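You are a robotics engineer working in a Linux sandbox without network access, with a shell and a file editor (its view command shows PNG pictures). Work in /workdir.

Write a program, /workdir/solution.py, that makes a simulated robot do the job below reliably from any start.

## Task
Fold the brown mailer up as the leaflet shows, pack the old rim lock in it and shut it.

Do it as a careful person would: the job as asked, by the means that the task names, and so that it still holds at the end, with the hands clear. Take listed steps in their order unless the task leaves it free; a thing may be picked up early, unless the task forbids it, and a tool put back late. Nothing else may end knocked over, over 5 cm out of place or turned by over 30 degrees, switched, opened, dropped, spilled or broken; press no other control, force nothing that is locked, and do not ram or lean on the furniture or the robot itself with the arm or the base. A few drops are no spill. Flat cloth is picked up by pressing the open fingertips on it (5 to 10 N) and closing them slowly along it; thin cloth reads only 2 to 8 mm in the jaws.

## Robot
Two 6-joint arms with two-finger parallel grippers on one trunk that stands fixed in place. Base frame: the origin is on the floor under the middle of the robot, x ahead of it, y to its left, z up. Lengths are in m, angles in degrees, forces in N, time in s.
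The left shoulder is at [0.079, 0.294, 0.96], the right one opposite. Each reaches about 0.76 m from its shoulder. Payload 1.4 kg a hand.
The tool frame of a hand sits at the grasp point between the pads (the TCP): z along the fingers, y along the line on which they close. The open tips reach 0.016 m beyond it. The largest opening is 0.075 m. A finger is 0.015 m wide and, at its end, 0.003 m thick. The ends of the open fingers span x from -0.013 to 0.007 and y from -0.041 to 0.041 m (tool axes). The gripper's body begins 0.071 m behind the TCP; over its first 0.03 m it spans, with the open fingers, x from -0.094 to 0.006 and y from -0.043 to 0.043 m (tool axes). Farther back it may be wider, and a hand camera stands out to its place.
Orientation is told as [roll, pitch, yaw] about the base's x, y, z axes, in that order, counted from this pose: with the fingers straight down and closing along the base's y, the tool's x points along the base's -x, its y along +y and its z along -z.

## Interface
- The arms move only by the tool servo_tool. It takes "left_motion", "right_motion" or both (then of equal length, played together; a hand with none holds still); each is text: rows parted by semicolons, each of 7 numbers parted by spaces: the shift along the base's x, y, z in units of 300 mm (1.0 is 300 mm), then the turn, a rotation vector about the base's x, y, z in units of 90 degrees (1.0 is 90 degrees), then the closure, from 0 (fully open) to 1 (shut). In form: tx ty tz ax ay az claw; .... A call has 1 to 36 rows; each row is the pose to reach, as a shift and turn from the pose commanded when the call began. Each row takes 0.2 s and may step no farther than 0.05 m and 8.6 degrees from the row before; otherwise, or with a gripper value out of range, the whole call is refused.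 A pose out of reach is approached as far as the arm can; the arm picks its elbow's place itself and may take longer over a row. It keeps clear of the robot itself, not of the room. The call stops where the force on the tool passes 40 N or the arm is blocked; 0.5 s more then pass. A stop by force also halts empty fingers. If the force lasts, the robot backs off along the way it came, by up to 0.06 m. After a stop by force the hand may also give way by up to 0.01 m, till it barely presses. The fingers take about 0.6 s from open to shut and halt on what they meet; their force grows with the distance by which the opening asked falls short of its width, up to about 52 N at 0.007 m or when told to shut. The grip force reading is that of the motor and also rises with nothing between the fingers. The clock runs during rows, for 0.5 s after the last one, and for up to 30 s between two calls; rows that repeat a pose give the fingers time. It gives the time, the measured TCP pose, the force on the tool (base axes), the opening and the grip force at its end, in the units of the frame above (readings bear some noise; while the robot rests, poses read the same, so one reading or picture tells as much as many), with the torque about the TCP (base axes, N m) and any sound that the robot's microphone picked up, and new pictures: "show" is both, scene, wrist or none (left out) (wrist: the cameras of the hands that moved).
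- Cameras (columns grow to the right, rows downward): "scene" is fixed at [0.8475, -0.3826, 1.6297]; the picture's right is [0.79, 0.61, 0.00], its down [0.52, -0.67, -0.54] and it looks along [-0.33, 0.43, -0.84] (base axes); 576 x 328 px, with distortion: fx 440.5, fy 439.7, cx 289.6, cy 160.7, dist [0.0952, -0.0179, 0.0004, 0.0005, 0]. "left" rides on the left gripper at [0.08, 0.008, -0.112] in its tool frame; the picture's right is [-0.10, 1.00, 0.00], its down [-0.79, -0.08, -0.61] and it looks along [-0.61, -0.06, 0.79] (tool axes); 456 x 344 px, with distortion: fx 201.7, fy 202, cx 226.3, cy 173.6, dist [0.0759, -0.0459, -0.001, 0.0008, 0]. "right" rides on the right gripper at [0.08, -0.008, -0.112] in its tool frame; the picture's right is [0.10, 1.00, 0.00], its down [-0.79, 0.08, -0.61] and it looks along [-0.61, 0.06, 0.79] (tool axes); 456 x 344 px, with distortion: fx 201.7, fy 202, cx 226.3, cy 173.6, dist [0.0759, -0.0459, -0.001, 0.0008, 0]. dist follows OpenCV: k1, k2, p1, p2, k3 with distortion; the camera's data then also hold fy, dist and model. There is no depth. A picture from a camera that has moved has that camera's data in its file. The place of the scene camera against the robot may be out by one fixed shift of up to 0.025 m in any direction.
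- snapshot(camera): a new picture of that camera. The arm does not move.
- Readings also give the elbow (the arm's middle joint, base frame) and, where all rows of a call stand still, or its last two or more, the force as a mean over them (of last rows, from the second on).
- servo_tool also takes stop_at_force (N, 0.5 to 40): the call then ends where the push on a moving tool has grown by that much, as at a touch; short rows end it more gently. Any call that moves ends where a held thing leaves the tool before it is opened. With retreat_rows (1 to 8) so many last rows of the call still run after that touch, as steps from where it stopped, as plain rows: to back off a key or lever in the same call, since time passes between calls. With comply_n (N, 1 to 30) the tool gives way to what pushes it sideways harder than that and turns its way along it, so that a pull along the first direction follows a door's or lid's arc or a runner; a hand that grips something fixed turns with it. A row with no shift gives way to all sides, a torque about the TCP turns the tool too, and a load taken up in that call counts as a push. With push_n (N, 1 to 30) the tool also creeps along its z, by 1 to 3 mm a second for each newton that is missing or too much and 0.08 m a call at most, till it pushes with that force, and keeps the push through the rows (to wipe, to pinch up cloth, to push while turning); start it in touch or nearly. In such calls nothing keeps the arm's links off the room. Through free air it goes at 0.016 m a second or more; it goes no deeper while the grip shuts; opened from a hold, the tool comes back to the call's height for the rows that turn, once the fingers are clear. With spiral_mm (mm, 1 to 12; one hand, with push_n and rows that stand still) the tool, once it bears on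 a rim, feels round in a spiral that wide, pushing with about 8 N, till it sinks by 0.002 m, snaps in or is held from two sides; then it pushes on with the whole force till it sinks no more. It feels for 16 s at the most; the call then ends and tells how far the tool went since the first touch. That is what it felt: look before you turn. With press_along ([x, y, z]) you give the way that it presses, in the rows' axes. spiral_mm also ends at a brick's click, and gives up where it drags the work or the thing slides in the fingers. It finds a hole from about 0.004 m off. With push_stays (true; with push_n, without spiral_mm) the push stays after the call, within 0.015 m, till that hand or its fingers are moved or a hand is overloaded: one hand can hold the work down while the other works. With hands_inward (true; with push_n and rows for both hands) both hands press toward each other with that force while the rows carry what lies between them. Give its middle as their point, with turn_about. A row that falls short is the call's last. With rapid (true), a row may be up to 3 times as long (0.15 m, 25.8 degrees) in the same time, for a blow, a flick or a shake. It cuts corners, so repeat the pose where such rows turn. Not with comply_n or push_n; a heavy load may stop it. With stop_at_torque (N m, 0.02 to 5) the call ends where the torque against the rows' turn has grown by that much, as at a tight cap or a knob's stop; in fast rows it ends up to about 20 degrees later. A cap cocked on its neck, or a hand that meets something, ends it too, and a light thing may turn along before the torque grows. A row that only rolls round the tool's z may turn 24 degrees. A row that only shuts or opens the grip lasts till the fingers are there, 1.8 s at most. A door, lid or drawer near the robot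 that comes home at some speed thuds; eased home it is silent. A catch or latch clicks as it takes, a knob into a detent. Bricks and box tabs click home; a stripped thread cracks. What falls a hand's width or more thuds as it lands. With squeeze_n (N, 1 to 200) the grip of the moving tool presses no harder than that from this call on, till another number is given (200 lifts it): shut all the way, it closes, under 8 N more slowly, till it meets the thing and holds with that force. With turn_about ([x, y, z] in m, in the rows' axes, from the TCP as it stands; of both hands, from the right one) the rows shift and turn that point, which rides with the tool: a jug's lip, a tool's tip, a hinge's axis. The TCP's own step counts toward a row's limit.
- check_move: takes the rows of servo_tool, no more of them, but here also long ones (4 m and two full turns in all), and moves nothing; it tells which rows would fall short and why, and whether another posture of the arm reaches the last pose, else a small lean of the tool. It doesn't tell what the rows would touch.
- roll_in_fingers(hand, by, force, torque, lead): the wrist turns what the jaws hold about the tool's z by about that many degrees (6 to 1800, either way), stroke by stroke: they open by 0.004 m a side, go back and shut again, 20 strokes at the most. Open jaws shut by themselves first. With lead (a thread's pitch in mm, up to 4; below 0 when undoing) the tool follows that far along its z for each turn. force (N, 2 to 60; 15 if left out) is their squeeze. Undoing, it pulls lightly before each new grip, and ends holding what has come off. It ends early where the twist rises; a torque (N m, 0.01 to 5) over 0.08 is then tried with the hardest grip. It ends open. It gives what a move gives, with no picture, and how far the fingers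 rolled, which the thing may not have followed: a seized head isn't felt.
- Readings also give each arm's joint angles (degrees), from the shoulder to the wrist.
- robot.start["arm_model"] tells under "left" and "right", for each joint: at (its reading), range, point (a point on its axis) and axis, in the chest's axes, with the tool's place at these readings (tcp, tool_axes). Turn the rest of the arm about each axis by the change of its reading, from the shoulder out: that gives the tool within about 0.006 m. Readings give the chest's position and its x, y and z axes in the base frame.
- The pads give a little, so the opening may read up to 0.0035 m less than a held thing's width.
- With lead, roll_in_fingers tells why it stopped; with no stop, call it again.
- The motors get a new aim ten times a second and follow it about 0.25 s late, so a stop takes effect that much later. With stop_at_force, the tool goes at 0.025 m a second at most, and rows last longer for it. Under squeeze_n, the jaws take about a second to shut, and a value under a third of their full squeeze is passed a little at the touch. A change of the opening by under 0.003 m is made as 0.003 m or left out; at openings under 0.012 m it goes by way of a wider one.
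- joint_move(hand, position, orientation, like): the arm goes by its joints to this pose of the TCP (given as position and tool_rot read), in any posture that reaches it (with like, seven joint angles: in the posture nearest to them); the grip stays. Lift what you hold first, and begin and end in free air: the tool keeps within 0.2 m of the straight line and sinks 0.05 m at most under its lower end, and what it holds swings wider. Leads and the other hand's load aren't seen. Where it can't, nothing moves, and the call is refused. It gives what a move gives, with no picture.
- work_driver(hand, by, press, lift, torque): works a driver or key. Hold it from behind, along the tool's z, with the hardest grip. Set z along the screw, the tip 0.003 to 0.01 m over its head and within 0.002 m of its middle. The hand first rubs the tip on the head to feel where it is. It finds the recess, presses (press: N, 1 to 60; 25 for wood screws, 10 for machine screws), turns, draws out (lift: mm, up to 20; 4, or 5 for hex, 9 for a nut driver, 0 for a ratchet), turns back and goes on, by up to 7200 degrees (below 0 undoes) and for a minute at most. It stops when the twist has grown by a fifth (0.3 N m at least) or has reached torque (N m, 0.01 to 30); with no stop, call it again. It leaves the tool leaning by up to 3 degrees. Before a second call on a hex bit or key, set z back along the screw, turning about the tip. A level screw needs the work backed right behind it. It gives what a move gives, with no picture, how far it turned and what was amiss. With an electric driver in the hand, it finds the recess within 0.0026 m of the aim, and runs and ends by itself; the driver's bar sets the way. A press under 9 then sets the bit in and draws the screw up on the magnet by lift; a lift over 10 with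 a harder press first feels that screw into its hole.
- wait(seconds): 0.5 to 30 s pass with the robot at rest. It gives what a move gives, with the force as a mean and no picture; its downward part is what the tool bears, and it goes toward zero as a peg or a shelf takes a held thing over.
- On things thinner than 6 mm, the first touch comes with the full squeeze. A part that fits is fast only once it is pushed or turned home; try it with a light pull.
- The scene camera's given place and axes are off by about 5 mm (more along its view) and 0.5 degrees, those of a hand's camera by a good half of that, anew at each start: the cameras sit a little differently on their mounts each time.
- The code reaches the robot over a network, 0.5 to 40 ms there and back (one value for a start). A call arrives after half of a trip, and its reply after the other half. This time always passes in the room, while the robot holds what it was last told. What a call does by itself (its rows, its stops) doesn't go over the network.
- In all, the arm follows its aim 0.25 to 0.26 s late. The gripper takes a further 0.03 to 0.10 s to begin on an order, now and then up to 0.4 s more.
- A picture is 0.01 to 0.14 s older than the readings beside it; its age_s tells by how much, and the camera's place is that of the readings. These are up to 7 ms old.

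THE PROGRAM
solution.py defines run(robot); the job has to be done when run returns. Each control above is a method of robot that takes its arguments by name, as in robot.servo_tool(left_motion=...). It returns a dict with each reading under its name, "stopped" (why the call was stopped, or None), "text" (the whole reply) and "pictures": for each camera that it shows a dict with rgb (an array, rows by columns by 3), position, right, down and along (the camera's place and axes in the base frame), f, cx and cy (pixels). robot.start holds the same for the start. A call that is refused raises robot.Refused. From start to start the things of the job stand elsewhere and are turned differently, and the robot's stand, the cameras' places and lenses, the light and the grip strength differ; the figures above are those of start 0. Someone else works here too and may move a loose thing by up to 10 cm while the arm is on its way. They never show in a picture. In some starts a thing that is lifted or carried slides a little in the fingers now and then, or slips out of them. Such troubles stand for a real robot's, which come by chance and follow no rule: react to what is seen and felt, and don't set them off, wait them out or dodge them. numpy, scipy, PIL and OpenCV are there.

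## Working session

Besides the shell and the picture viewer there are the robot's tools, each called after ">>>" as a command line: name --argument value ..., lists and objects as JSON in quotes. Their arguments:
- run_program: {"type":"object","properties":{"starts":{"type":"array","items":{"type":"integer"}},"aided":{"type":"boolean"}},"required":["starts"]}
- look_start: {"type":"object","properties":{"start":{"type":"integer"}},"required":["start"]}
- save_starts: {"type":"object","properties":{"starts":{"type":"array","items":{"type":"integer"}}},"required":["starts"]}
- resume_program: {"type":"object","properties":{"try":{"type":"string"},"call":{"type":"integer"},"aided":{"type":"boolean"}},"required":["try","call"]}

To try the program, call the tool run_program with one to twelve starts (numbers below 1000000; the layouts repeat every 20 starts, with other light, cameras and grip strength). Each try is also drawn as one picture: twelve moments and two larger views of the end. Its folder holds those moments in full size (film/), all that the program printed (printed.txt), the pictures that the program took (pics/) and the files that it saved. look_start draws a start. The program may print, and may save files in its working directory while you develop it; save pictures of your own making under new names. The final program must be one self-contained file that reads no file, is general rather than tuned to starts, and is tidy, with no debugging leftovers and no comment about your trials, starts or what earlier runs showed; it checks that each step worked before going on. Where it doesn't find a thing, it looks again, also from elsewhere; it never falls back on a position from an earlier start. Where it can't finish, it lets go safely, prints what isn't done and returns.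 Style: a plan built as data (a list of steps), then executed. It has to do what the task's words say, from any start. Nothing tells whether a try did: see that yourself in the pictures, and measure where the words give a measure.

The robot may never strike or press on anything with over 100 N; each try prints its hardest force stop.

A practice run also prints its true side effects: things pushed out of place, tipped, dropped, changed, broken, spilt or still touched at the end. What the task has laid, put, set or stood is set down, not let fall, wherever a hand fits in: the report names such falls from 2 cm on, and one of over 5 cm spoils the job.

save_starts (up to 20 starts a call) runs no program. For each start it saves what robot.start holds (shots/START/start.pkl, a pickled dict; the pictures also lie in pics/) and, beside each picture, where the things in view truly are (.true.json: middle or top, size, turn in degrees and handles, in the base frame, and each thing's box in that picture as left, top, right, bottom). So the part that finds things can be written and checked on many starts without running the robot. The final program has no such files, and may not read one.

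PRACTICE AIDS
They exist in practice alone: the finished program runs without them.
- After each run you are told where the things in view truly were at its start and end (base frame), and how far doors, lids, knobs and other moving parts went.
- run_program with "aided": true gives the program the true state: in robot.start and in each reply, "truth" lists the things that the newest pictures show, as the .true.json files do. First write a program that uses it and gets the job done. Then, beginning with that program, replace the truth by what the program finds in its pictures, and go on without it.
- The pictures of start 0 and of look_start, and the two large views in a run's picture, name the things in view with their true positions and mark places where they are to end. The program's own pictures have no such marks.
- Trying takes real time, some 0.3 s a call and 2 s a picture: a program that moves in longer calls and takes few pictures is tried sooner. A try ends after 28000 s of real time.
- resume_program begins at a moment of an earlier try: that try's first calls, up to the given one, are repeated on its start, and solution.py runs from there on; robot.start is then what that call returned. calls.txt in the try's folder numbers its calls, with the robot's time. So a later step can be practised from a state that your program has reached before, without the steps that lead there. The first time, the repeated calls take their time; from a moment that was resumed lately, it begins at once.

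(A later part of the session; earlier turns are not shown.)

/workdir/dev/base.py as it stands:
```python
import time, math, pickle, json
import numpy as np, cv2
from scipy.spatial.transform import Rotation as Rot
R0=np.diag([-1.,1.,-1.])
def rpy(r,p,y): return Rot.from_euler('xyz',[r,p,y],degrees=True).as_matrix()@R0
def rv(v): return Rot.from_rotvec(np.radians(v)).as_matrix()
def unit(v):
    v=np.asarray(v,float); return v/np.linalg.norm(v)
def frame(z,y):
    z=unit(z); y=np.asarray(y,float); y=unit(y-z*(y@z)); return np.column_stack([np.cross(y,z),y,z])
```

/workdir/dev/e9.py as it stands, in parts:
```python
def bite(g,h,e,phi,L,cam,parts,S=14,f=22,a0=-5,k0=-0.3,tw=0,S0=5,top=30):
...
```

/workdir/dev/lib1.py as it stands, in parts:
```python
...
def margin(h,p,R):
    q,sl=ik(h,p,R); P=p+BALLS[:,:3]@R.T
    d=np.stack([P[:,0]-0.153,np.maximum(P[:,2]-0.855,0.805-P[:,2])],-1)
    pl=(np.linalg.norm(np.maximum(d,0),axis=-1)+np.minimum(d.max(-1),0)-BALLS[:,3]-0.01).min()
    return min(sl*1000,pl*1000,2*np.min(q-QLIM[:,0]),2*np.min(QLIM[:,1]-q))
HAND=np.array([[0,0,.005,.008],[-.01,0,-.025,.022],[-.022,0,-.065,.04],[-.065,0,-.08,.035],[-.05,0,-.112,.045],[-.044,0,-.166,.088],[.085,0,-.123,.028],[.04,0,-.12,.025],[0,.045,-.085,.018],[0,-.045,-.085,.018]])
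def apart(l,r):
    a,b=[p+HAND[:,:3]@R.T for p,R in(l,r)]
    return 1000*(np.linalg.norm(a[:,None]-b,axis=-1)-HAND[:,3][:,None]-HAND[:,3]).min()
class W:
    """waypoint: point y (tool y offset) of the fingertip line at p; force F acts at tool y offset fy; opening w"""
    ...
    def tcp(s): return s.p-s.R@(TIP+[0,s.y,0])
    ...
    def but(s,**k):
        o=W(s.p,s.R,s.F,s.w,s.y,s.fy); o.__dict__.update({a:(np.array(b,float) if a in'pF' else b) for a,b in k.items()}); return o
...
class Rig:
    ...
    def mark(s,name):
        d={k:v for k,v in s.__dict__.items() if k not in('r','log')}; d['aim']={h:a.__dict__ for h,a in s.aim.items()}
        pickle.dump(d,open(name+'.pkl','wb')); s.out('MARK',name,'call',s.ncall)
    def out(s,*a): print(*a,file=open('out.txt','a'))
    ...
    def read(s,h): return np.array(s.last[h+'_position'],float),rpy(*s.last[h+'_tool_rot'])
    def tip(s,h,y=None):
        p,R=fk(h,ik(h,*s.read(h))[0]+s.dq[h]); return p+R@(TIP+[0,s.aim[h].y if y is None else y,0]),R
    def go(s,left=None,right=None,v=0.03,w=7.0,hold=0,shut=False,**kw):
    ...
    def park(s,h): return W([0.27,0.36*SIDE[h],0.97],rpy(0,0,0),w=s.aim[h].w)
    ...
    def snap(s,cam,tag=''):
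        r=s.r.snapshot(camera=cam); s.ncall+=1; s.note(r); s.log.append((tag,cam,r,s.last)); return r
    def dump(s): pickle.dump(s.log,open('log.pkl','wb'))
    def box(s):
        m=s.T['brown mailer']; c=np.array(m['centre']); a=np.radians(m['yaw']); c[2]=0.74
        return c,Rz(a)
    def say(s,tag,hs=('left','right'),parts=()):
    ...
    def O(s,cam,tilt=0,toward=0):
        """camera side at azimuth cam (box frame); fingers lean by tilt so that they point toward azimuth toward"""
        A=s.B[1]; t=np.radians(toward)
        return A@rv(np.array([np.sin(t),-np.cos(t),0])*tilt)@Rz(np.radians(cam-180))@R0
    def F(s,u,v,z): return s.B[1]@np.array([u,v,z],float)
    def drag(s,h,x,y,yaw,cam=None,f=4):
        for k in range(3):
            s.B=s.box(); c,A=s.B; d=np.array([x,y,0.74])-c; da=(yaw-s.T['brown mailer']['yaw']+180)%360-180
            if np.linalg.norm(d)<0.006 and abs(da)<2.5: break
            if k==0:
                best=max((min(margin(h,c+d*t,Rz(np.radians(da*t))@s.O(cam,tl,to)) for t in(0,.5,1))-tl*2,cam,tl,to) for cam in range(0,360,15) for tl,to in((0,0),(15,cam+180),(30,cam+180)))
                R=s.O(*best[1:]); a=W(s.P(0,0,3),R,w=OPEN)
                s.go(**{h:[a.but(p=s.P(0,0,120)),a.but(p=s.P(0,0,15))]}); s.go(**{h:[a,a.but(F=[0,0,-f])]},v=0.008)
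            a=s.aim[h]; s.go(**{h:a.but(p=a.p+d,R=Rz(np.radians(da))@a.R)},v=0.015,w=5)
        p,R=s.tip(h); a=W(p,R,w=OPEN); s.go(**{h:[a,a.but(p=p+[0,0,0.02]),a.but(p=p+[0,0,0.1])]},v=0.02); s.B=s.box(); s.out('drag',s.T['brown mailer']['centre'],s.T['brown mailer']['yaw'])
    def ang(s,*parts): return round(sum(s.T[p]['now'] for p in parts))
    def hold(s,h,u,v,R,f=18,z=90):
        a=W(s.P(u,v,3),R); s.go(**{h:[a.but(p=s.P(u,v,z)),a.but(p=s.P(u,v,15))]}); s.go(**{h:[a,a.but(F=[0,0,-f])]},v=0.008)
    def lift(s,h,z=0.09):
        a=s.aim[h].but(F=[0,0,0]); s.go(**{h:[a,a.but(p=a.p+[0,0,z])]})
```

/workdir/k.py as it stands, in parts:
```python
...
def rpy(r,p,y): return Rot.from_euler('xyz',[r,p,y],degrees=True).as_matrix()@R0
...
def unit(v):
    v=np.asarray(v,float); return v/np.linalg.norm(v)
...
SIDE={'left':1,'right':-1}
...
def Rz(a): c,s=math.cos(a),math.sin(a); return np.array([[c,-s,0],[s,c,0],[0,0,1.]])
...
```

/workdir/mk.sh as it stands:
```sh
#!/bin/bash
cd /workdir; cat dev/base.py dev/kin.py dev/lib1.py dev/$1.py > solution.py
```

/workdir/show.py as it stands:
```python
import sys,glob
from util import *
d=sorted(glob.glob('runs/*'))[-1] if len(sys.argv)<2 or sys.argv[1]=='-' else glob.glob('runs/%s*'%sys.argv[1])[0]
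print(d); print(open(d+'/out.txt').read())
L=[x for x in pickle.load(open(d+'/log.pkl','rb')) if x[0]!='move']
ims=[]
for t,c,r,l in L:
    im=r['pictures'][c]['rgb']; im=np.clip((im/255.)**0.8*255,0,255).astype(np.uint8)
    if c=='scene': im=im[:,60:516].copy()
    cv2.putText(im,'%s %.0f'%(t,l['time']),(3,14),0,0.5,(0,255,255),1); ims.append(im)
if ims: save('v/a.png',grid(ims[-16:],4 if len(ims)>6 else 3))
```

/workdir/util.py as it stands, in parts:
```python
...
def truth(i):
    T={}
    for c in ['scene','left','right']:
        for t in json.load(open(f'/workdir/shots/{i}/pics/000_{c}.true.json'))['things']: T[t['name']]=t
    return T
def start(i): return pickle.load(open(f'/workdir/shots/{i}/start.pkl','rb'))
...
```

>>> run_program --starts '[3]' --aided true

```text
start 3: the program ran to its end; ended at 17 s after 9 calls; force stops 0; side effects: none; picture: runs/026_start3/film.png
truly, at the start (base frame, m): brown mailer middle [0.392, -0.008, 0.741], turned -16.0 degrees; old rim lock middle [0.588, -0.172, 0.75], turned 35.0 degrees; brown mailer inside top [0.393, -0.004, 0.743], turned -16.0 degrees; brown mailer front wall middle [0.373, -0.078, 0.741], turned to 0.0 degrees (shut 90.0, open 0.0); brown mailer left back ear middle [0.31, 0.09, 0.741], turned to 0.0 degrees (shut 90.0, open 0.0); brown mailer left inner wall middle [0.232, 0.037, 0.741], turned to 0.0 degrees (shut 90.0, open 0.0); brown mailer left wall top middle [0.258, 0.03, 0.741], turned to -0.0 degrees (shut 90.0, open 0.0); brown mailer left outer wall middle [0.284, 0.023, 0.741], turned to -0.0 degrees (shut 90.0, open 0.0); brown mailer left front ear middle [0.271, -0.048, 0.741], turned to -0.0 degrees (shut 90.0, open 0.0); brown mailer right front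 ear middle [0.475, -0.106, 0.741], turned to -0.0 degrees (shut 90.0, open 0.0); brown mailer left lid wing middle [0.341, 0.159, 0.741], turned to 0.0 degrees (shut 90.0, open 0.0); brown mailer back wall middle [0.412, 0.063, 0.741], turned to -0.0 degrees (shut 90.0, open 0.0); brown mailer lid middle [0.432, 0.132, 0.741], turned to -0.0 degrees (shut 90.0, open 0.0); brown mailer right outer wall middle [0.501, -0.038, 0.741], turned to -0.0 degrees (shut 90.0, open 0.0); brown mailer right wall top middle [0.527, -0.045, 0.741], turned to 0.0 degrees (shut 90.0, open 0.0); brown mailer tuck flap middle [0.45, 0.198, 0.741], turned to -0.0 degrees (shut 90.0, open 0.0)
truly, at the end (base frame, m): brown mailer middle [0.413, 0.037, 0.741], turned -23.0 degrees; old rim lock middle [0.588, -0.172, 0.75], turned 35.0 degrees; brown mailer inside top [0.414, 0.041, 0.743], turned -23.0 degrees; brown mailer left lid wing middle [0.384, 0.209, 0.742], turned to 0.0 degrees (shut 90.0, open 0.0); brown mailer left back ear middle [0.344, 0.145, 0.742], turned to 0.0 degrees (shut 90.0, open 0.0); brown mailer left inner wall middle [0.26, 0.103, 0.742], turned to -0.0 degrees (shut 90.0, open 0.0); brown mailer tuck flap middle [0.498, 0.233, 0.742], turned to -0.0 degrees (shut 90.0, open 0.0); brown mailer left wall top middle [0.284, 0.092, 0.742], turned to -0.0 degrees (shut 90.0, open 0.0); brown mailer lid middle [0.47, 0.171, 0.742], turned to 0.0 degrees (shut 90.0, open 0.0); brown mailer left outer wall middle [0.31, 0.081, 0.742], turned to 0.0 degrees (shut 90.0, open 0.0); brown mailer back wall middle [0.442, 0.105, 0.742], turned to 0.0 degrees (shut 90.0, open 0.0); mailer leaflet middle [0.633, 0.319, 0.873], turned -43.0 degrees; brown mailer left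 front ear middle [0.287, 0.013, 0.742], turned to 0.0 degrees (shut 90.0, open 0.0); brown mailer front wall middle [0.384, -0.03, 0.742], turned to 0.0 degrees (shut 90.0, open 0.0); brown mailer right front ear middle [0.482, -0.071, 0.742], turned to 0.0 degrees (shut 90.0, open 0.0); brown mailer right lid wing middle [0.557, 0.134, 0.742], turned to 0.0 degrees (shut 90.0, open 0.0)
truly, parts that move: brown mailer front wall turns from 90 (shut) to 0 (open) degrees: 0 at the start, 0 to 0 on the way, 0 at the end; brown mailer left back ear turns from 90 (shut) to 0 (open) degrees: 0 at the start, 0 to 0 on the way, 0 at the end; brown mailer left inner wall turns from 90 (shut) to 0 (open) degrees: 0 at the start, 0 to 0 on the way, -0 at the end; brown mailer left wall top turns from 90 (shut) to 0 (open) degrees: -0 at the start, -0 to -0 on the way, -0 at the end; brown mailer left outer wall turns from 90 (shut) to 0 (open) degrees: -0 at the start, -0 to -0 on the way, 0 at the end; brown mailer left front ear turns from 90 (shut) to 0 (open) degrees: -0 at the start, -0 to -0 on the way, 0 at the end; brown mailer right front ear turns from 90 (shut) to 0 (open) degrees: -0 at the start, -0 to -0 on the way, 0 at the end; brown mailer left lid wing turns from 90 (shut) to 0 (open) degrees: 0 at the start, 0 to 0 on the way, 0 at the end
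```

```bash
cd /workdir; python3 show.py
```

```text
runs/026_start3
drag [0.413, 0.037, 0.741] -23.0
MARK m1 call 9
REACH right [ 37.  78.  14. 102.  65. -28.] -0.005 -29
```

```bash
cd /workdir; cat >> dev/lib1.py <<'E'
    def holder(s,h,spots,work,f=20):
        best=None; ws=[(a.tcp(),a.R) for a in work]
        for u,v in spots:
            for tl,to in [(0,0)]+[(t,o) for t in(15,30,40) for o in range(0,360,20)]:
                for cam in range(0,360,20):
                    a=W(s.P(u,v,3),s.O(cam,tl,to)); p=a.tcp(); low=(p[2]+HAND[2:,:3]@a.R[2]-HAND[2:,3]*np.array([1,1,1,.6,1,1,1,1])).min()-0.743
                    m=min(margin(h,p,a.R),margin(h,p+[0,0,.08],a.R),low*2000,40)
                    if best and m-tl*.3<best[0]: continue
                    m=min(m,min(apart((p,a.R),w) for w in ws))-tl*.3
                    if not best or m>best[0]: best=(m,u,v,cam,tl,to)
        s.out('holder',h,np.round(best)); s.hold(h,*best[1:3],s.O(*best[3:]),f)
OTHER={'left':'right','right':'left'}
E
cat > dev/e10.py <<'E'
def pry(g,h,c,phi,L,R,parts,Pn,pad,spots,M=0.11,dn=5,x=0):
    P,F=g.P,g.F; n=np.array([np.cos(np.radians(phi)),np.sin(np.radians(phi))]); go=lambda a,**k:g.go(**{h:a},**k)
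    y,w=(np.sign(R[:,1]@F(*n,0))*OPEN/2,OPEN) if pad else (0,0)
    def at(r,a,fh=0,fz=0,dz=0):
        return W(P(*(np.array(c)+n*(x+r*np.cos(np.radians(a)))),r*np.sin(np.radians(a))+dz),R,F(*(-n*fh),fz),w,y)
    g.holder(OTHER[h],spots,[at(L,0),at(L,60)],22)
    go([at(L+14,0,dz=70),at(L+14,0,dz=12)]); go([at(L+12,0),at(L+12,0,fz=-dn)],v=0.006); go([at(L,0,fz=-dn),at(L,0,Pn,-dn)],v=0.005); g.say('in '+parts[0],[h]); o=[]
    for a in (0,3,6,10,15,20,26,33,41,50,60):
        ar=np.radians(a); fh=min(Pn,M/(L/1000)/max(np.sin(ar),1e-3)); fz=max(0,(M/(L/1000)-fh*np.sin(ar))/np.cos(ar))
        go(at(L,a,fh,fz),v=0.004); o.append((a,g.ang(*parts)))
        if np.linalg.norm(g.tip(h)[0]-g.aim[h].p)>0.025: break
    g.say(str(o),[h]); g.snap(h,parts[0])
    go([at(L+25,a,dz=5),at(L+25,a,dz=70)]); g.out('  rest',g.ang(*parts))
    g.lift(OTHER[h]); g.go(left=g.park('left'),right=g.park('right')); g.B=g.box()
def run(robot):
    g=Rig(robot); P,O,F=g.P,g.O,g.F; g.B=g.box()
    try:
        g.go(left=g.park('left'),right=g.park('right'))
        pry(g,'right',(50,-49.5),-90,47.5,O(180,8,90),['front wall'],11,1,[(-60,-30),(-30,-30)],0.19)
        pry(g,'left',(-88.2,25),180,102,O(90,8,0),['left outer wall','left wall top','left inner wall'],9,1,[(-30,0),(0,0)])
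        pry(g,'left',(-30,49.5),90,186.5,O(180,10,-90),['back wall','lid','tuck flap'],5,0,[(0,20)],0.19,x=3)
    except RuntimeError as e: g.out(e)
    finally: g.dump()
E
./mk.sh e10
```

```text
(no output)
```

>>> run_program --starts '[3]' --aided true

```text
start 3: the program ran to its end; ended at 34 s after 14 calls; force stops 0; side effects: lock mailer is still touched; picture: runs/027_start3/film.png
truly, at the start (base frame, m): brown mailer middle [0.392, -0.008, 0.741], turned -16.0 degrees; old rim lock middle [0.588, -0.172, 0.75], turned 35.0 degrees; brown mailer inside top [0.393, -0.004, 0.743], turned -16.0 degrees; brown mailer front wall middle [0.373, -0.078, 0.741], turned to 0.0 degrees (shut 90.0, open 0.0); brown mailer left back ear middle [0.31, 0.09, 0.741], turned to 0.0 degrees (shut 90.0, open 0.0); brown mailer left inner wall middle [0.232, 0.037, 0.741], turned to 0.0 degrees (shut 90.0, open 0.0); brown mailer left wall top middle [0.258, 0.03, 0.741], turned to -0.0 degrees (shut 90.0, open 0.0); brown mailer left outer wall middle [0.284, 0.023, 0.741], turned to -0.0 degrees (shut 90.0, open 0.0); brown mailer left front ear middle [0.271, -0.048, 0.741], turned to -0.0 degrees (shut 90.0, open 0.0); brown mailer right front ear middle [0.475, -0.106, 0.741], turned to -0.0 degrees (shut 90.0, open 0.0); brown mailer left lid wing middle [0.341, 0.159, 0.741], turned to 0.0 degrees (shut 90.0, open 0.0); brown mailer back wall middle [0.412, 0.063, 0.741], turned to -0.0 degrees (shut 90.0, open 0.0); brown mailer lid middle [0.432, 0.132, 0.741], turned to -0.0 degrees (shut 90.0, open 0.0); brown mailer right outer wall middle [0.501, -0.038, 0.741], turned to -0.0 degrees (shut 90.0, open 0.0); brown mailer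 right wall top middle [0.527, -0.045, 0.741], turned to 0.0 degrees (shut 90.0, open 0.0); brown mailer tuck flap middle [0.45, 0.198, 0.741], turned to -0.0 degrees (shut 90.0, open 0.0)
truly, at the end (base frame, m): brown mailer middle [0.392, 0.005, 0.741], turned -6.0 degrees; old rim lock middle [0.588, -0.172, 0.75], turned 35.0 degrees; brown mailer inside top [0.393, 0.009, 0.743], turned -6.0 degrees; brown mailer front wall middle [0.385, -0.068, 0.742], turned to 0.0 degrees (shut 90.0, open 0.0); brown mailer back wall middle [0.4, 0.078, 0.741], turned to 0.0 degrees (shut 90.0, open 0.0); brown mailer left inner wall middle [0.227, 0.022, 0.742], turned to -0.0 degrees (shut 90.0, open 0.0); brown mailer left wall top middle [0.253, 0.019, 0.742], turned to -0.0 degrees (shut 90.0, open 0.0); brown mailer left outer wall middle [0.28, 0.017, 0.742], turned to 0.1 degrees (shut 90.0, open 0.0); brown mailer right outer wall middle [0.504, -0.006, 0.742], turned to 0.2 degrees (shut 90.0, open 0.0); brown mailer left back ear middle [0.294, 0.088, 0.742], turned to 0.0 degrees (shut 90.0, open 0.0); brown mailer right front ear middle [0.491, -0.077, 0.742], turned to 0.0 degrees (shut 90.0, open 0.0); brown mailer right back ear middle [0.505, 0.066, 0.742], turned to 0.1 degrees (shut 90.0, open 0.0); brown mailer left front ear middle [0.28, -0.056, 0.742], turned to 0.1 degrees (shut 90.0, open 0.0); brown mailer right wall top middle [0.532, -0.009, 0.742], turned to 0.0 degrees (shut 90.0, open 0.0); brown mailer lid middle [0.407, 0.15, 0.741], turned to -0.0 degrees (shut 90.0, open 0.0); brown mailer right inner wall middle [0.558, -0.012, 0.742], turned to 0.0 degrees (shut 90.0, open 0.0)
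truly, parts that move: brown mailer front wall turns from 90 (shut) to 0 (open) degrees: 0 at the start, 0 to 0 on the way, 0 at the end; brown mailer left back ear turns from 90 (shut) to 0 (open) degrees: 0 at the start, 0 to 0 on the way, 0 at the end; brown mailer left inner wall turns from 90 (shut) to 0 (open) degrees: 0 at the start, 0 to 0 on the way, -0 at the end; brown mailer left wall top turns from 90 (shut) to 0 (open) degrees: -0 at the start, -0 to -0 on the way, -0 at the end; brown mailer left outer wall turns from 90 (shut) to 0 (open) degrees: -0 at the start, -0 to 0.1 on the way, 0.1 at the end; brown mailer left front ear turns from 90 (shut) to 0 (open) degrees: -0 at the start, -0 to 0.1 on the way, 0.1 at the end; brown mailer right front ear turns from 90 (shut) to 0 (open) degrees: -0 at the start, -0 to -0 on the way, 0 at the end; brown mailer left lid wing turns from 90 (shut) to 0 (open) degrees: 0 at the start, 0 to 0 on the way, 0 at the end
```

```bash
cd /workdir; python3 show.py
```

```text
runs/027_start3
holder left [ 27. -60. -30. 240.  30. 300.]
in front wall t=15 box(-3 12 1) -8/0 |r (54 -76 1) e(4 21 1) r(4 -1 0) F(0 8 -4) w75/0 
[(0, 0)] t=16 box(-4 15 1) -6/0 |r (60 -28 18) e(10 69 18) r(13 -3 2) F(0 1 3) w75/0 
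  rest 0
holder right [ 31.   0.   0. 200.  30. 120.]
CLIPPED ["left hand out of reach, approached as far as the arm canrow 14 (row 14: the arm would meet the robot's body; short by 0.005 m and 1.0 degrees)"]
```

```bash
cd /workdir; python3 - <<'E'
s=open('dev/lib1.py').read()
a=s.index("    def drag(s,h,x,y,yaw"); b=s.index("    def ang(s")
s=s[:a]+'''    def drag(s,x,y,yaw,pts,f=5):
        s.B=s.box(); A={}
        for h in SIDE:
            p=s.P(*pts[h],3); az=math.atan2(p[1]-0.3*SIDE[h],p[0]-0.06); A[h]=W(p,Rz(az)@rpy(0,-20,0))
        s.go(**{h:[a.but(p=a.p+[0,0,.1]),a.but(p=a.p+[0,0,.012])] for h,a in A.items()}); s.go(**{h:[a,a.but(F=[0,0,-f])] for h,a in A.items()},v=0.008)
        for k in range(4):
            c,_=s.box(); d=np.array([x,y,0.74])-c; da=(yaw-s.T['brown mailer']['yaw']+180)%360-180
            if np.linalg.norm(d)<0.006 and abs(da)<2.5: break
            s.go(**{h:[s.aim[h].but(p=c+d*t+Rz(np.radians(da*t))@(s.aim[h].p-c)) for t in np.linspace(0,1,2+int(abs(da)/12))[1:]] for h in SIDE},v=0.015)
        A={h:W(*s.tip(h)) for h in SIDE}; s.go(**{h:[a,a.but(p=a.p+[0,0,0.02]),a.but(p=a.p+[0,0,0.1])] for h,a in A.items()},v=0.02); s.B=s.box(); s.out('drag',s.T['brown mailer']['centre'],s.T['brown mailer']['yaw'])
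'''+s[b:]
open('dev/lib1.py','w').write(s)
e=open('dev/e9.py').read()
e=e[:e.index('def run')]+'''def run(robot):
    g=Rig(robot)
    try:
        g.go(left=g.park('left'),right=g.park('right'))
        g.drag(0.375,0.04,-80,{'left':(-60,75),'right':(60,-75)}); g.go(left=g.park('left'),right=g.park('right')); g.snap('scene'); g.mark('m1')
        for a in (('left',(-190,25),180,47,-90,['left inner wall','left wall top'],8,16),('left',(-131,-68),180,47,-90,['left front ear'],6,14),('left',(-116,158),180,39,-90,['left lid wing'],8,16)):
            bite(g,*a)
        g.go(left=g.park('left'))
        bite(g,'right',(190,25),0,47,-90,['right inner wall','right wall top'],12,18)
    except RuntimeError as e: g.out(e)
    finally: g.dump()
'''
open('dev/e11.py','w').write(e)
E
./mk.sh e11
```

```text
(no output)
```

>>> run_program --starts '[3]' --aided true

```text
start 3: the program ran to its end; ended at 10 s after 4 calls; force stops 0; side effects: lock mailer front is still touched; lock mailer back is still touched; picture: runs/028_start3/film.png
truly, at the start (base frame, m): brown mailer middle [0.392, -0.008, 0.741], turned -16.0 degrees; old rim lock middle [0.588, -0.172, 0.75], turned 35.0 degrees; brown mailer inside top [0.393, -0.004, 0.743], turned -16.0 degrees; brown mailer front wall middle [0.373, -0.078, 0.741], turned to 0.0 degrees (shut 90.0, open 0.0); brown mailer left back ear middle [0.31, 0.09, 0.741], turned to 0.0 degrees (shut 90.0, open 0.0); brown mailer left inner wall middle [0.232, 0.037, 0.741], turned to 0.0 degrees (shut 90.0, open 0.0); brown mailer left wall top middle [0.258, 0.03, 0.741], turned to -0.0 degrees (shut 90.0, open 0.0); brown mailer left outer wall middle [0.284, 0.023, 0.741], turned to -0.0 degrees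 (shut 90.0, open 0.0); brown mailer left front ear middle [0.271, -0.048, 0.741], turned to -0.0 degrees (shut 90.0, open 0.0); brown mailer right front ear middle [0.475, -0.106, 0.741], turned to -0.0 degrees (shut 90.0, open 0.0); brown mailer left lid wing middle [0.341, 0.159, 0.741], turned to 0.0 degrees (shut 90.0, open 0.0); brown mailer back wall middle [0.412, 0.063, 0.741], turned to -0.0 degrees (shut 90.0, open 0.0); brown mailer lid middle [0.432, 0.132, 0.741], turned to -0.0 degrees (shut 90.0, open 0.0); brown mailer right outer wall middle [0.501, -0.038, 0.741], turned to -0.0 degrees (shut 90.0, open 0.0); brown mailer right wall top middle [0.527, -0.045, 0.741], turned to 0.0 degrees (shut 90.0, open 0.0); brown mailer tuck flap middle [0.45, 0.198, 0.741], turned to -0.0 degrees (shut 90.0, open 0.0)
truly, at the end (base frame, m): brown mailer middle [0.392, 0.013, 0.742], turned -41.0 degrees; old rim lock middle [0.588, -0.172, 0.75], turned 35.0 degrees; brown mailer inside top [0.394, 0.016, 0.743], turned -41.0 degrees; brown mailer front wall middle [0.344, -0.043, 0.742], turned to -0.0 degrees (shut 90.0, open 0.0); brown mailer left back ear middle [0.358, 0.136, 0.742], turned to 0.1 degrees (shut 90.0, open 0.0); brown mailer back wall middle [0.44, 0.068, 0.741], turned to 0.0 degrees (shut 90.0, open 0.0); brown mailer left lid wing middle [0.416, 0.185, 0.742], turned to 0.1 degrees (shut 90.0, open 0.0); brown mailer lid middle [0.486, 0.123, 0.742], turned to 0.0 degrees (shut 90.0, open 0.0); brown mailer left front ear middle [0.264, 0.027, 0.742], turned to 0.0 degrees (shut 90.0, open 0.0); brown mailer left outer wall middle [0.306, 0.086, 0.742], turned to 0.0 degrees (shut 90.0, open 0.0); brown mailer left wall top middle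 [0.286, 0.104, 0.742], turned to -0.0 degrees (shut 90.0, open 0.0); brown mailer right front ear middle [0.425, -0.111, 0.742], turned to 0.0 degrees (shut 90.0, open 0.0); brown mailer left inner wall middle [0.265, 0.121, 0.742], turned to -0.0 degrees (shut 90.0, open 0.0); brown mailer tuck flap middle [0.531, 0.175, 0.742], turned to 0.0 degrees (shut 90.0, open 0.0); brown mailer right outer wall middle [0.477, -0.061, 0.742], turned to 0.0 degrees (shut 90.0, open 0.0); brown mailer right back ear middle [0.519, -0.002, 0.742], turned to 0.1 degrees (shut 90.0, open 0.0)
truly, parts that move: brown mailer front wall turns from 90 (shut) to 0 (open) degrees: 0 at the start, 0 to 0 on the way, -0 at the end; brown mailer left back ear turns from 90 (shut) to 0 (open) degrees: 0 at the start, 0 to 0.1 on the way, 0.1 at the end; brown mailer left inner wall turns from 90 (shut) to 0 (open) degrees: 0 at the start, 0 to 0 on the way, -0 at the end; brown mailer left wall top turns from 90 (shut) to 0 (open) degrees: -0 at the start, -0 to -0 on the way, -0 at the end; brown mailer left outer wall turns from 90 (shut) to 0 (open) degrees: -0 at the start, -0 to -0 on the way, 0 at the end; brown mailer left front ear turns from 90 (shut) to 0 (open) degrees: -0 at the start, -0 to -0 on the way, 0 at the end; brown mailer right front ear turns from 90 (shut) to 0 (open) degrees: -0 at the start, -0 to -0 on the way, 0 at the end; brown mailer left lid wing turns from 90 (shut) to 0 (open) degrees: 0 at the start, 0 to 0.1 on the way, 0.1 at the end
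```

```bash
cd /workdir; python3 show.py
```

```text
runs/028_start3
REACH right [ 58.  38. 107.  17. 100.  28.] 0.162 -8
```

```bash
cd /workdir; python3 - <<'E'
import pickle,numpy as np
from k import *
L=pickle.load(open('runs/028_start3/log.pkl','rb'))
for x in L:
    r=x[3]; m=[t for t in r['truth'] if t['name']=='brown mailer'][0]
    print(m['centre'],m['yaw'],[(np.round(r[h+'_position'],3).tolist(),np.round(1000*(x[2][h][0]-r[h+'_position'])).tolist(),r[h+'_wrist_force']) for h in SIDE])
E
cat t3.py t4.py
```

```text
[0.392, -0.008, 0.741] -16.0 [([0.275, 0.354, 0.984], [3.0, 2.0, 1.0], [-3.8, -1.5, -2.4]), ([0.269, -0.354, 0.987], [0.0, -1.0, 2.0], [3.9, 0.1, -0.5])]
[0.392, -0.008, 0.741] -16.0 [([0.348, 0.076, 0.769], [-1.0, 3.0, -4.0], [-0.2, -0.4, 1.9]), ([0.424, -0.096, 0.77], [-3.0, -1.0, -5.0], [0.5, 0.1, 2.6])]
[0.392, -0.008, 0.741] -16.0 [([0.347, 0.077, 0.76], [-13.0, 11.0, -18.0], [-1.1, 0.0, 9.4]), ([0.422, -0.097, 0.759], [-16.0, -8.0, -20.0], [-0.4, 0.0, 7.2])]
[0.392, 0.013, 0.742] -41.0 [([0.402, 0.108, 0.759], [17.0, 9.0, -18.0], [-6.6, 0.5, 11.1]), ([0.316, -0.048, 0.758], [-21.0, 8.0, -9.0], [1.6, -4.8, 4.4])]
from util import *
from k import *
from scipy.ndimage import map_coordinates
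half=[(0,-87),(5,-88.3),(8.7,-92),(10,-97),(85,-97),(106,-95.5),(131,-80),(131,-54),(131,-50.5),(136.4,-50.5),(136.4,-47),(143,-46.5),(190,-44.5),(190,-9),(190,9),(190,44.5),(143,46.5),(136.4,47),(136.4,50.5),(131,50.5),(131,54),(131,80),(106,95.5),(85,97),(79,99),(86,101.5),(96,110),(106,124),(116,142),(116,173),(79,186),(77,193),(73,193),(73,216),(70.3,226),(63,233.3),(53,236),(0,236)]
def samples(half,step=4):
    P=[];N=[];I=[]
    for k,(a,b) in enumerate(zip(half[:-1],half[1:])):
        a=np.array(a,float);b=np.array(b,float);l=np.linalg.norm(b-a)
        if l<6.5 and k>2 or k in (13,23): continue
        n=max(1,int(l/step)); t=(b-a)/l
        for s in (np.arange(n)+.5)/n:
            p=a+(b-a)*s; nn=np.array([t[1],-t[0]])
            for m in (1,-1): P.append(p*[m,1]);N.append(nn*[m,1]);I.append(k)
    for m in (1,-1):
        for v in (-7,-3.5,0,3.5,7):
            P+= [(m*79.3,v),(m*83.7,v)]; N+=[(m,0),(-m,0)]; I+=[100,101]
        for s in (1,-1): P.append((m*81.5,s*10.3));N.append((0,-s));I.append(102)
    return np.array(P)/1000,np.array(N,float),np.array(I)
def cardness(rgb):
    f=rgb.astype(np.float32); return (f[...,0]-f[...,2])/(f[...,0]+f[...,2]+30), f.max(-1)
def setpose(cam,p,R): c=dict(cam); c['position']=p; c['right'],c['down'],c['along']=R.T; return c
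def getpose(cam): return np.array(cam['position'],float),Rot.from_matrix(np.column_stack([cam['right'],cam['down'],cam['along']])).as_matrix()
def fit(cam,c,yaw,S,mask=None):
    P,N,I=S; A=Rz(np.radians(yaw)); p,R=getpose(cam)
    X=np.c_[P,np.zeros(len(P))]@A.T+[c[0],c[1],0.743]; Nw=np.c_[N,np.zeros(len(P))]@A.T
    near=((p-X)*Nw).sum(1)>0; X[near&(I<100),2]-=0.003; X[near&(I>=100),2]-=0.0015
    F,V=cardness(cam['rgb']); F=cv2.GaussianBlur(F,(0,0),0.7); H,W=F.shape
    bad=np.zeros_like(F) if mask is None else mask.astype(np.float32)
    def geo(p,R):
        cc=setpose(cam,p,R); u=project(cc,X); t=project(cc,X+np.cross([0,0,1],Nw)*1e-3)-u; n=np.c_[t[:,1],-t[:,0]]; n/=np.linalg.norm(n,axis=1)[:,None]
        n*=np.sign(((project(cc,X+Nw*1e-3)-u)*n).sum(1))[:,None]; return np.nan_to_num(u,nan=-999),np.nan_to_num(n)
    def at(im,u,cv=0): return map_coordinates(im,[u[...,1],u[...,0]],order=1,cval=cv)
    u,n=geo(p,R); Fb=cv2.GaussianBlur(F,(0,0),1.5)
    D=np.array([(a,b) for a in range(-36,37,3) for b in range(-36,37,3)],float)
    U=u[None]+D[:,None]; sc=(np.clip(at(Fb,U-3*n)-at(Fb,U+3*n),-.1,.15)*(at(bad,U+3*n,1)<.1)*(at(bad,U-3*n,1)<.1)).sum(1); d=D[sc.argmax()]
    R=R@rv(np.degrees([d[1]/cam['f'],-d[0]/cam['f'],0]))
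    for rng in (14,10,7,5,4,3,3,2.5,2.5):
        u,n=geo(p,R); s=np.arange(-rng,rng+.01,.5); U=u[:,None]+s[None,:,None]*n[:,None]
        G=at(F,U-n[:,None])-at(F,U+n[:,None]); okk=(at(bad,U,1).max(1)<.1)
        k=np.clip((G*(1-.5*(s/rng)**2)).argmax(1),1,len(s)-2); r=np.arange(len(k)); g0,g1,g2=G[r,k-1],G[r,k],G[r,k+1]
        e=s[k]+.5*np.clip(.5*(g0-g2)/np.minimum(g0-2*g1+g2,-1e-6),-1,1); okk&=g1>0.04
        J=np.zeros((len(X),6))
        for j in range(6):
            dd=np.zeros(6);dd[j]=1e-5
            J[:,j]=np.nan_to_num(((project(setpose(cam,p+dd[:3],Rot.from_rotvec(dd[3:]).as_matrix()@R),X)-u)*n).sum(1))/1e-5
        x=np.zeros(6); sg=max(rng/5,.5)
        for it in range(6):
            w=okk/(1+((e-J@x)/sg)**2); Hh=J.T@(J*w[:,None]); x=np.linalg.solve(Hh+np.diag([1e3]*3+[1e2]*3),J.T@(w*e))
        p=p+x[:3];R=Rot.from_rotvec(x[3:]).as_matrix()@R
    res=e-J@x; pxmm=np.abs(((project(setpose(cam,p,R),X+Nw*1e-3)-geo(p,R)[0])*n).sum(1))
    return p,R,Hh,res,okk,pxmm,geo(p,R)[0]
if __name__=='__main__':
    L=[x for x in pickle.load(open('runs/003_start3/log.pkl','rb')) if x[0]=='cal']; c,yaw=pickle.load(open('poses.pkl','rb'))[3]
    S=samples(half); out=[]; ims=[]; E=[]
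    masks={}
    for h in SIDE:
        for cl in (0,1):
            st=np.array([cardness(r['pictures'][h]['rgb'])[1] for t,cc,r,l in L if cc==h and (l[h+'_width']<0.01)==cl]); 
            m=(np.percentile(st,60,axis=0)<62).astype(np.uint8); masks[h,cl]=cv2.dilate(cv2.morphologyEx(m,cv2.MORPH_CLOSE,np.ones((15,15))),np.ones((5,5)))
    for t,h,r,l in L:
        cam=r['pictures'][h]; p,R,Hh,res,okk,pxmm,u=fit(cam,c,yaw,S,masks[h,l[h+'_width']<0.01]); p0,Rc=getpose(cam)
        tp=np.array(l[h+'_position']); tt=p+R@Rc.T@(tp-p0)
        print(h[0],np.round(joints(l,h)).astype(int),okk.sum(),'%.2f'%np.median(abs(res[okk])),'tcp',np.round((tt-tp)*1000,1),'rot',np.round(np.degrees(Rot.from_matrix(R@Rc.T).as_rotvec()),1))
        out.append((h,l,cam,p,R,Hh)); E.append(np.where(okk&(pxmm>.6),res/pxmm,np.nan))
        im=cam['rgb'].copy()
        for a,o in zip(u,okk):
            if abs(a).max()<999: cv2.circle(im,(int(round(a[0])),int(round(a[1]))),0,(0,255,0) if o else (255,0,0))
        ims.append(im)
    save('v/a.png',grid(ims[::5],4)); pickle.dump(out,open('cal3.pkl','wb')); E=np.array(E)
    print([(k,half[k] if k<100 else '',round(float(np.nanmedian(E[:,S[2]==k])),1)) for k in np.unique(S[2])])
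from t3 import *
out=pickle.load(open('cal3.pkl','rb')); c,yaw=pickle.load(open('poses.pkl','rb'))[3]
acc=0;ws=0
res=0.00022
for h,l,cam,p,R,Hh in out:
    cc=setpose(cam,p,R); im=boxtop(cc,c,yaw,-0.2,0.2,-0.105,0.245,res).astype(np.float32)
    U,V=np.meshgrid(np.arange(-0.2,0.2,res),np.arange(0.245,-0.105,-res)); a=np.radians(yaw)
    d=np.sqrt((c[0]+U*np.cos(a)-V*np.sin(a)-p[0])**2+(c[1]+U*np.sin(a)+V*np.cos(a)-p[1])**2+(p[2]-.743)**2)
    m=cv2.erode((cv2.blur(im.max(-1),(25,25))>62).astype(np.uint8),np.ones((41,41))); w=m*((p[2]-.743)/d**2)**8
    acc=acc+im*w[...,None]; ws=ws+w
M=acc/(ws[...,None]+1e-9)
im=np.clip(M*1.2,0,255).astype(np.uint8); f=lambda u,v:(int((u/1000+0.2)/res),int((0.245-v/1000)/res))
for a,b in zip(half[:-1],half[1:]): cv2.line(im,f(*a),f(*b),(0,255,0),1)
for u in range(-200,200,10): cv2.line(im,f(u,-105),f(u,-103 if u%50 else -100),(255,255,0))
for v in range(-100,240,10): cv2.line(im,f(-200,v),f(-198 if v%50 else -195,v),(255,255,0))
save('v/a.png',im)
from scipy.optimize import least_squares
for h in SIDE:
  D=[o for o in out if o[0]==h]
  for mode in ('off','off+cam','off+cam+grav','off+cam+grav+hand','off+cam+grav+play','off+cam+grav+base','off+cam+gain','off+cam+grav+gain'):
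    def resid(x,show=False):
        o=[];E=[]
        for _,l,cam,p,R,Hh in D:
            tp=np.array(l[h+'_position']);tR=rpy(*l[h+'_tool_rot']); q=joints(l,h); p0,Rc=getpose(cam)
            P,RR,pts,ax=chain(h,q)
            ms=[(1,(pts[1]+pts[2])/2,1.2),(2,(pts[2]+pts[3])/2,1.0),(3,pts[4],.45),(4,pts[4]+RR[:,2]*.02,.4),(5,pts[4]+RR[:,2]*.08,.5)]
            tau=np.array([sum(np.cross(x_-pts[j],[0,0,-9.8*m])@ax[j] for k,x_,m in ms if k>=j) for j in range(6)])
            dq=x[:6].copy()
            if 'grav' in mode: dq+=x[12:18]*tau
            if 'play' in mode: dq+=x[18:24]*np.tanh(tau/.05)
            if 'gain' in mode: dq+=x[24:30]*(q-np.array([35,40,80,50,90,40]))/57
            P2,R2=fk(h,q+dq); dR=R2@RR.T
            pp=P2-P+tp+dR@(p0-tp); Rp=dR@Rc
            if 'cam' in mode: pp=pp+R2@x[6:9]/1000; Rp=rv(R2@x[9:12])@Rp
            if 'base' in mode: pp=pp+x[18:21]/1000
            e=np.r_[p-pp,Rot.from_matrix(R@Rp.T).as_rotvec()]
            C=np.linalg.inv(Hh)*4+np.diag([3e-4**2]*3+[1e-3**2]*3)
            o.append(np.linalg.cholesky(np.linalg.inv(C)).T@e)
            E.append(np.r_[(e[:3]+np.cross(e[3:],tp-p0))*1000,np.degrees(e[3:])])
        if show: return np.array(E)
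        return np.r_[np.concatenate(o),x/np.r_[[3]*6,[4]*3,[1]*3,[3]*18]]
    s=least_squares(resid,np.zeros(30),loss='soft_l1'); E=resid(s.x,True)
    print(h,mode,'cost %.0f'%s.cost,'rms',np.round(E.std(0),2),'\n    ',np.round(s.x[np.abs(s.x)>1e-5],2).tolist())
```

```bash
cd /workdir; python3 t4.py | cut -c1-220; cat t5.py | head -60
```

```text
left off cost 202 rms [3.22 3.04 1.58 0.47 0.36 0.29] 
     [-0.11, -0.41, 1.35, -0.21, 1.42, -2.19]
left off+cam cost 107 rms [1.5  1.94 0.98 0.54 0.38 0.3 ] 
     [-0.15, -0.07, 0.31, 0.34, 1.18, -2.29, 2.87, 2.54, 1.95, -0.2, -0.15, -0.11]
left off+cam+grav cost 78 rms [1.48 1.65 0.86 0.51 0.29 0.29] 
     [-0.01, 0.71, -1.05, 0.65, 1.34, -2.21, 2.87, 3.55, 1.87, -0.05, -0.18, -0.16, -0.04, 0.15, 0.53, -0.26]
left off+cam+grav+hand cost 78 rms [1.48 1.65 0.86 0.51 0.29 0.29] 
     [-0.01, 0.71, -1.05, 0.65, 1.34, -2.21, 2.87, 3.55, 1.87, -0.05, -0.18, -0.16, -0.04, 0.15, 0.53, -0.26]
left off+cam+grav+play cost 77 rms [1.49 1.68 0.87 0.51 0.29 0.29] 
     [-0.0, 0.4, -0.49, 0.51, 1.35, -2.2, 2.8, 3.48, 1.38, -0.06, -0.16, -0.17, -0.05, 0.16, 0.35, -0.22, 0.4, -0.49, 0.07, -0.04]
left off+cam+grav+base cost 56 rms [1.1  1.61 0.73 0.49 0.24 0.27] 
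     [0.06, -1.79, 0.75, 0.6, 1.21, -2.14, 2.66, 4.36, 4.36, 0.09, -0.37, -0.14, 0.09, 0.12, 0.72, 1.4, 5.92, -3.32, 0.21]
left off+cam+gain cost 65 rms [1.33 1.83 0.81 0.5  0.27 0.29] 
     [0.03, 0.96, -0.99, 1.13, 1.27, -2.15, 2.41, 4.24, -0.18, 0.14, -0.39, -0.14, -1.04, -0.95, -0.66, -1.01, -0.02, 0.22]
left off+cam+grav+gain cost 56 rms [1.19 1.64 0.72 0.5  0.25 0.28] 
     [-0.01, -2.57, -1.49, 1.56, 1.19, -2.19, 2.52, 4.05, 2.5, 0.09, -0.43, -0.17, 0.36, 0.02, 0.64, -0.29, -0.96, -1.63, 0.61, 0.2, -0.52, 0.22]
right off cost 165 rms [1.44 1.69 1.9  0.43 0.48 0.35] 
     [0.46, -0.38, 0.56, -0.56, 1.64, -2.31]
right off+cam cost 134 rms [1.66 1.6  1.71 0.35 0.39 0.33] 
     [0.45, -0.09, 0.5, -0.48, 1.61, -2.25, -0.8, 0.09, -0.64, -0.25, -0.24, -0.2]
right off+cam+grav cost 116 rms [1.42 1.62 1.75 0.3  0.29 0.31] 
     [0.46, -0.41, -0.41, -0.43, 1.47, -2.4, -0.74, -0.74, 0.61, -0.24, -0.39, -0.06, 0.04, 0.13, 0.61, -0.23]
right off+cam+grav+hand cost 116 rms [1.42 1.62 1.75 0.3  0.29 0.31] 
     [0.46, -0.41, -0.41, -0.43, 1.47, -2.4, -0.74, -0.74, 0.61, -0.24, -0.39, -0.06, 0.04, 0.13, 0.61, -0.23]
right off+cam+grav+play cost 113 rms [1.47 1.66 1.8  0.29 0.29 0.31] 
     [0.47, -0.18, -0.24, -0.52, 1.5, -2.37, -0.98, -0.76, 0.63, -0.22, -0.35, -0.07, 0.02, 0.17, 0.37, -0.87, -0.18, -0.24, 0.14, 0.11]
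right off+cam+grav+base cost 105 rms [1.15 1.67 1.77 0.31 0.33 0.33] 
     [0.37, -1.85, 1.23, -0.67, 1.45, -2.51, -0.59, -1.16, 1.61, -0.44, -0.5, -0.03, 0.11, 0.08, 0.64, 0.74, 4.08, 3.59, 1.66]
right off+cam+gain cost 107 rms [1.43 1.54 1.64 0.35 0.31 0.24] 
     [0.44, 0.68, -0.4, 0.06, 1.34, -2.45, -0.77, -1.02, -2.29, -0.42, -0.73, -0.02, -1.17, -0.53, -0.67, -0.85, -0.08, 0.29]
right off+cam+grav+gain cost 97 rms [1.2  1.54 1.54 0.32 0.33 0.23] 
     [0.41, -4.0, 0.37, 0.25, 1.3, -2.44, -0.52, -0.9, -0.92, -0.37, -0.72, -0.05, 0.5, -0.25, 0.64, 0.1, -1.02, -2.63, 0.26, 0.08, -0.16, 0.3]
from t3 import *
def ray(cam,u):
    K=np.array([[cam['f'],0,cam['cx']],[0,cam['fy'],cam['cy']],[0,0,1]]); x=cv2.undistortPoints(np.array(u,float).reshape(-1,1,2),K,np.array(cam['dist'],float))[:,0]
    return np.c_[x,np.ones(len(x))]@getpose(cam)[1].T
ims=[];M=[]
for i in range(20):
    d=start(i)
    for h in SIDE:
        cam=d['pictures'][h]; p=np.array(d[h+'_position']); R=rpy(*d[h+'_tool_rot']); pc,Rc=getpose(cam)
        M.append(np.r_[R.T@(pc-p)*1000,R.T@Rc[:,2],cam['f']])
        row=[]
        for s in (-1,1):
            u=project(cam,p+R@[0.006,s*0.039,0.008]); 
            t=cv2.getRectSubPix(cam['rgb'],(41,41),(float(u[0]),float(u[1]))); t=cv2.resize(t,None,fx=4,fy=4,interpolation=cv2.INTER_CUBIC)
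            for P,col in (([0.006,s*0.039,0.008],(0,255,0)),([0.006,s*0.039,0.016],(255,0,0)),([-0.005,s*0.039,0.008],(0,255,255))):
                v=(project(cam,p+R@P)-u+20.5)*4; cv2.circle(t,(int(v[0]),int(v[1])),2,col,-1)
            ims.append(t)
save('v/a.png',grid(ims[:40],10)); M=np.array(M); print(np.round(M[:12],2)); print(M[::2].mean(0),M[::2].std(0),M.min(0),M.max(0))
```

```bash
cd /workdir; cat > mock.py <<'E'
import sys,os,pickle,json,numpy as np,importlib.util
from scipy.spatial.transform import Rotation as Rot
from util import truth,start
R0=np.diag([-1.,1.,-1.])
class Mock:
    class Refused(Exception): pass
    def __init__(s,i,st=None):
        s.start=st or start(i); s.start.setdefault('truth',list(truth(i).values())); s.cur=dict(s.start)
    def servo_tool(s,**k):
        r=dict(s.cur); r['stopped']=None; r['text']=''
        for h in('left','right'):
            if h+'_motion' in k:
                A=np.array([[float(x) for x in row.split()] for row in k[h+'_motion'].split(';')]); assert len(A)<=36
                D=np.vstack([np.zeros(7),A]); assert np.linalg.norm(np.diff(D[:,:3],axis=0),axis=1).max()*.3<=.05
                Q=Rot.from_rotvec(D[:,3:6]*np.pi/2); assert np.degrees((Q[1:]*Q[:-1].inv()).magnitude()).max()<=8.6
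                r[h+'_position']=np.array(r[h+'_position'])+A[-1,:3]*.3; r[h+'_tool_rot']=(Q[-1]*Rot.from_euler('xyz',r[h+'_tool_rot'],degrees=True)).as_euler('xyz',degrees=True); r[h+'_width']=max(.075*(1-A[-1,6]),.0); n=len(A)
        r['time']+=n*.2+.5; s.cur=r; return r
    def snapshot(s,camera): return s.cur
    def wait(s,seconds): return s.cur
os.makedirs('/tmp/mock',exist_ok=True)
sp=importlib.util.spec_from_file_location('sol','/workdir/solution.py'); m=importlib.util.module_from_spec(sp); sp.loader.exec_module(m)
rob=Mock(int(sys.argv[1]))
if len(sys.argv)>2: rob=Mock(int(sys.argv[1]),pickle.load(open(sys.argv[2],'rb'))['last'])
os.chdir('/tmp/mock'); open('out.txt','w'); m.run(rob)
print(''.join(l for l in open('out.txt') if any(w in l for w in('REACH','CLOSE','holder','plan'))) or 'dry run ok', 't=%.0f'%rob.cur['time'])
E
python3 - <<'E'
e=open('dev/e9.py').read()
e=e[:e.index('def run')]+'''def run(robot):
    g=Rig(robot)
    try:
        g.go(right=g.park('right'))
        for a in (('left',(-116,158),180,39,90,['left lid wing'],8,16),('left',(-131,66),180,47,90,['left back ear'],6,14)):
            bite(g,*a)
        g.go(left=g.park('left'))
        bite(g,'right',(131,-66),0,47,-90,['right front ear'],10,14)
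        bite(g,'right',(190,-25),0,47,-90,['right inner wall','right wall top'],8,16)
    except RuntimeError as e: g.out(e)
    finally: g.dump()
'''
open('dev/e11.py','w').write(e)
E
./mk.sh e11; python3 mock.py 3
```

```text
REACH right [ 25.  78.  14.  88.  90. -49.] -0.010 -10
 t=47
```

```bash
cd /workdir; python3 - <<'E'
s=open('dev/lib1.py').read()
s=s.replace("    def ang(s","""    def slide(s,h,dx,dy,f=6):
        s.B=s.box(); p=s.P(0,0,3); az=math.atan2(p[1]-0.3*SIDE[h],p[0]-0.06); a=W(p,Rz(az)@rpy(0,0,0)); d=np.array([dx,dy,0])
        s.go(**{h:[a.but(p=a.p+[0,0,.1]),a.but(p=a.p+[0,0,.012])]}); s.go(**{h:[a,a.but(F=[0,0,-f]),a.but(p=p+d,F=unit(d)*f*.4+[0,0,-f])]},v=0.01); s.lift(h); s.B=s.box()
    def ang(s""")
open('dev/lib1.py','w').write(s)
e=open('dev/e11.py').read()
e=e.replace("        bite(g,'right',(190,-25),0,47,-90,","        g.slide('right',-0.05,0)\n        bite(g,'right',(190,-25),0,47,-90,").replace("raise","")
open('dev/e11.py','w').write(e)
E
./mk.sh e11
```

```text
(no output)
```

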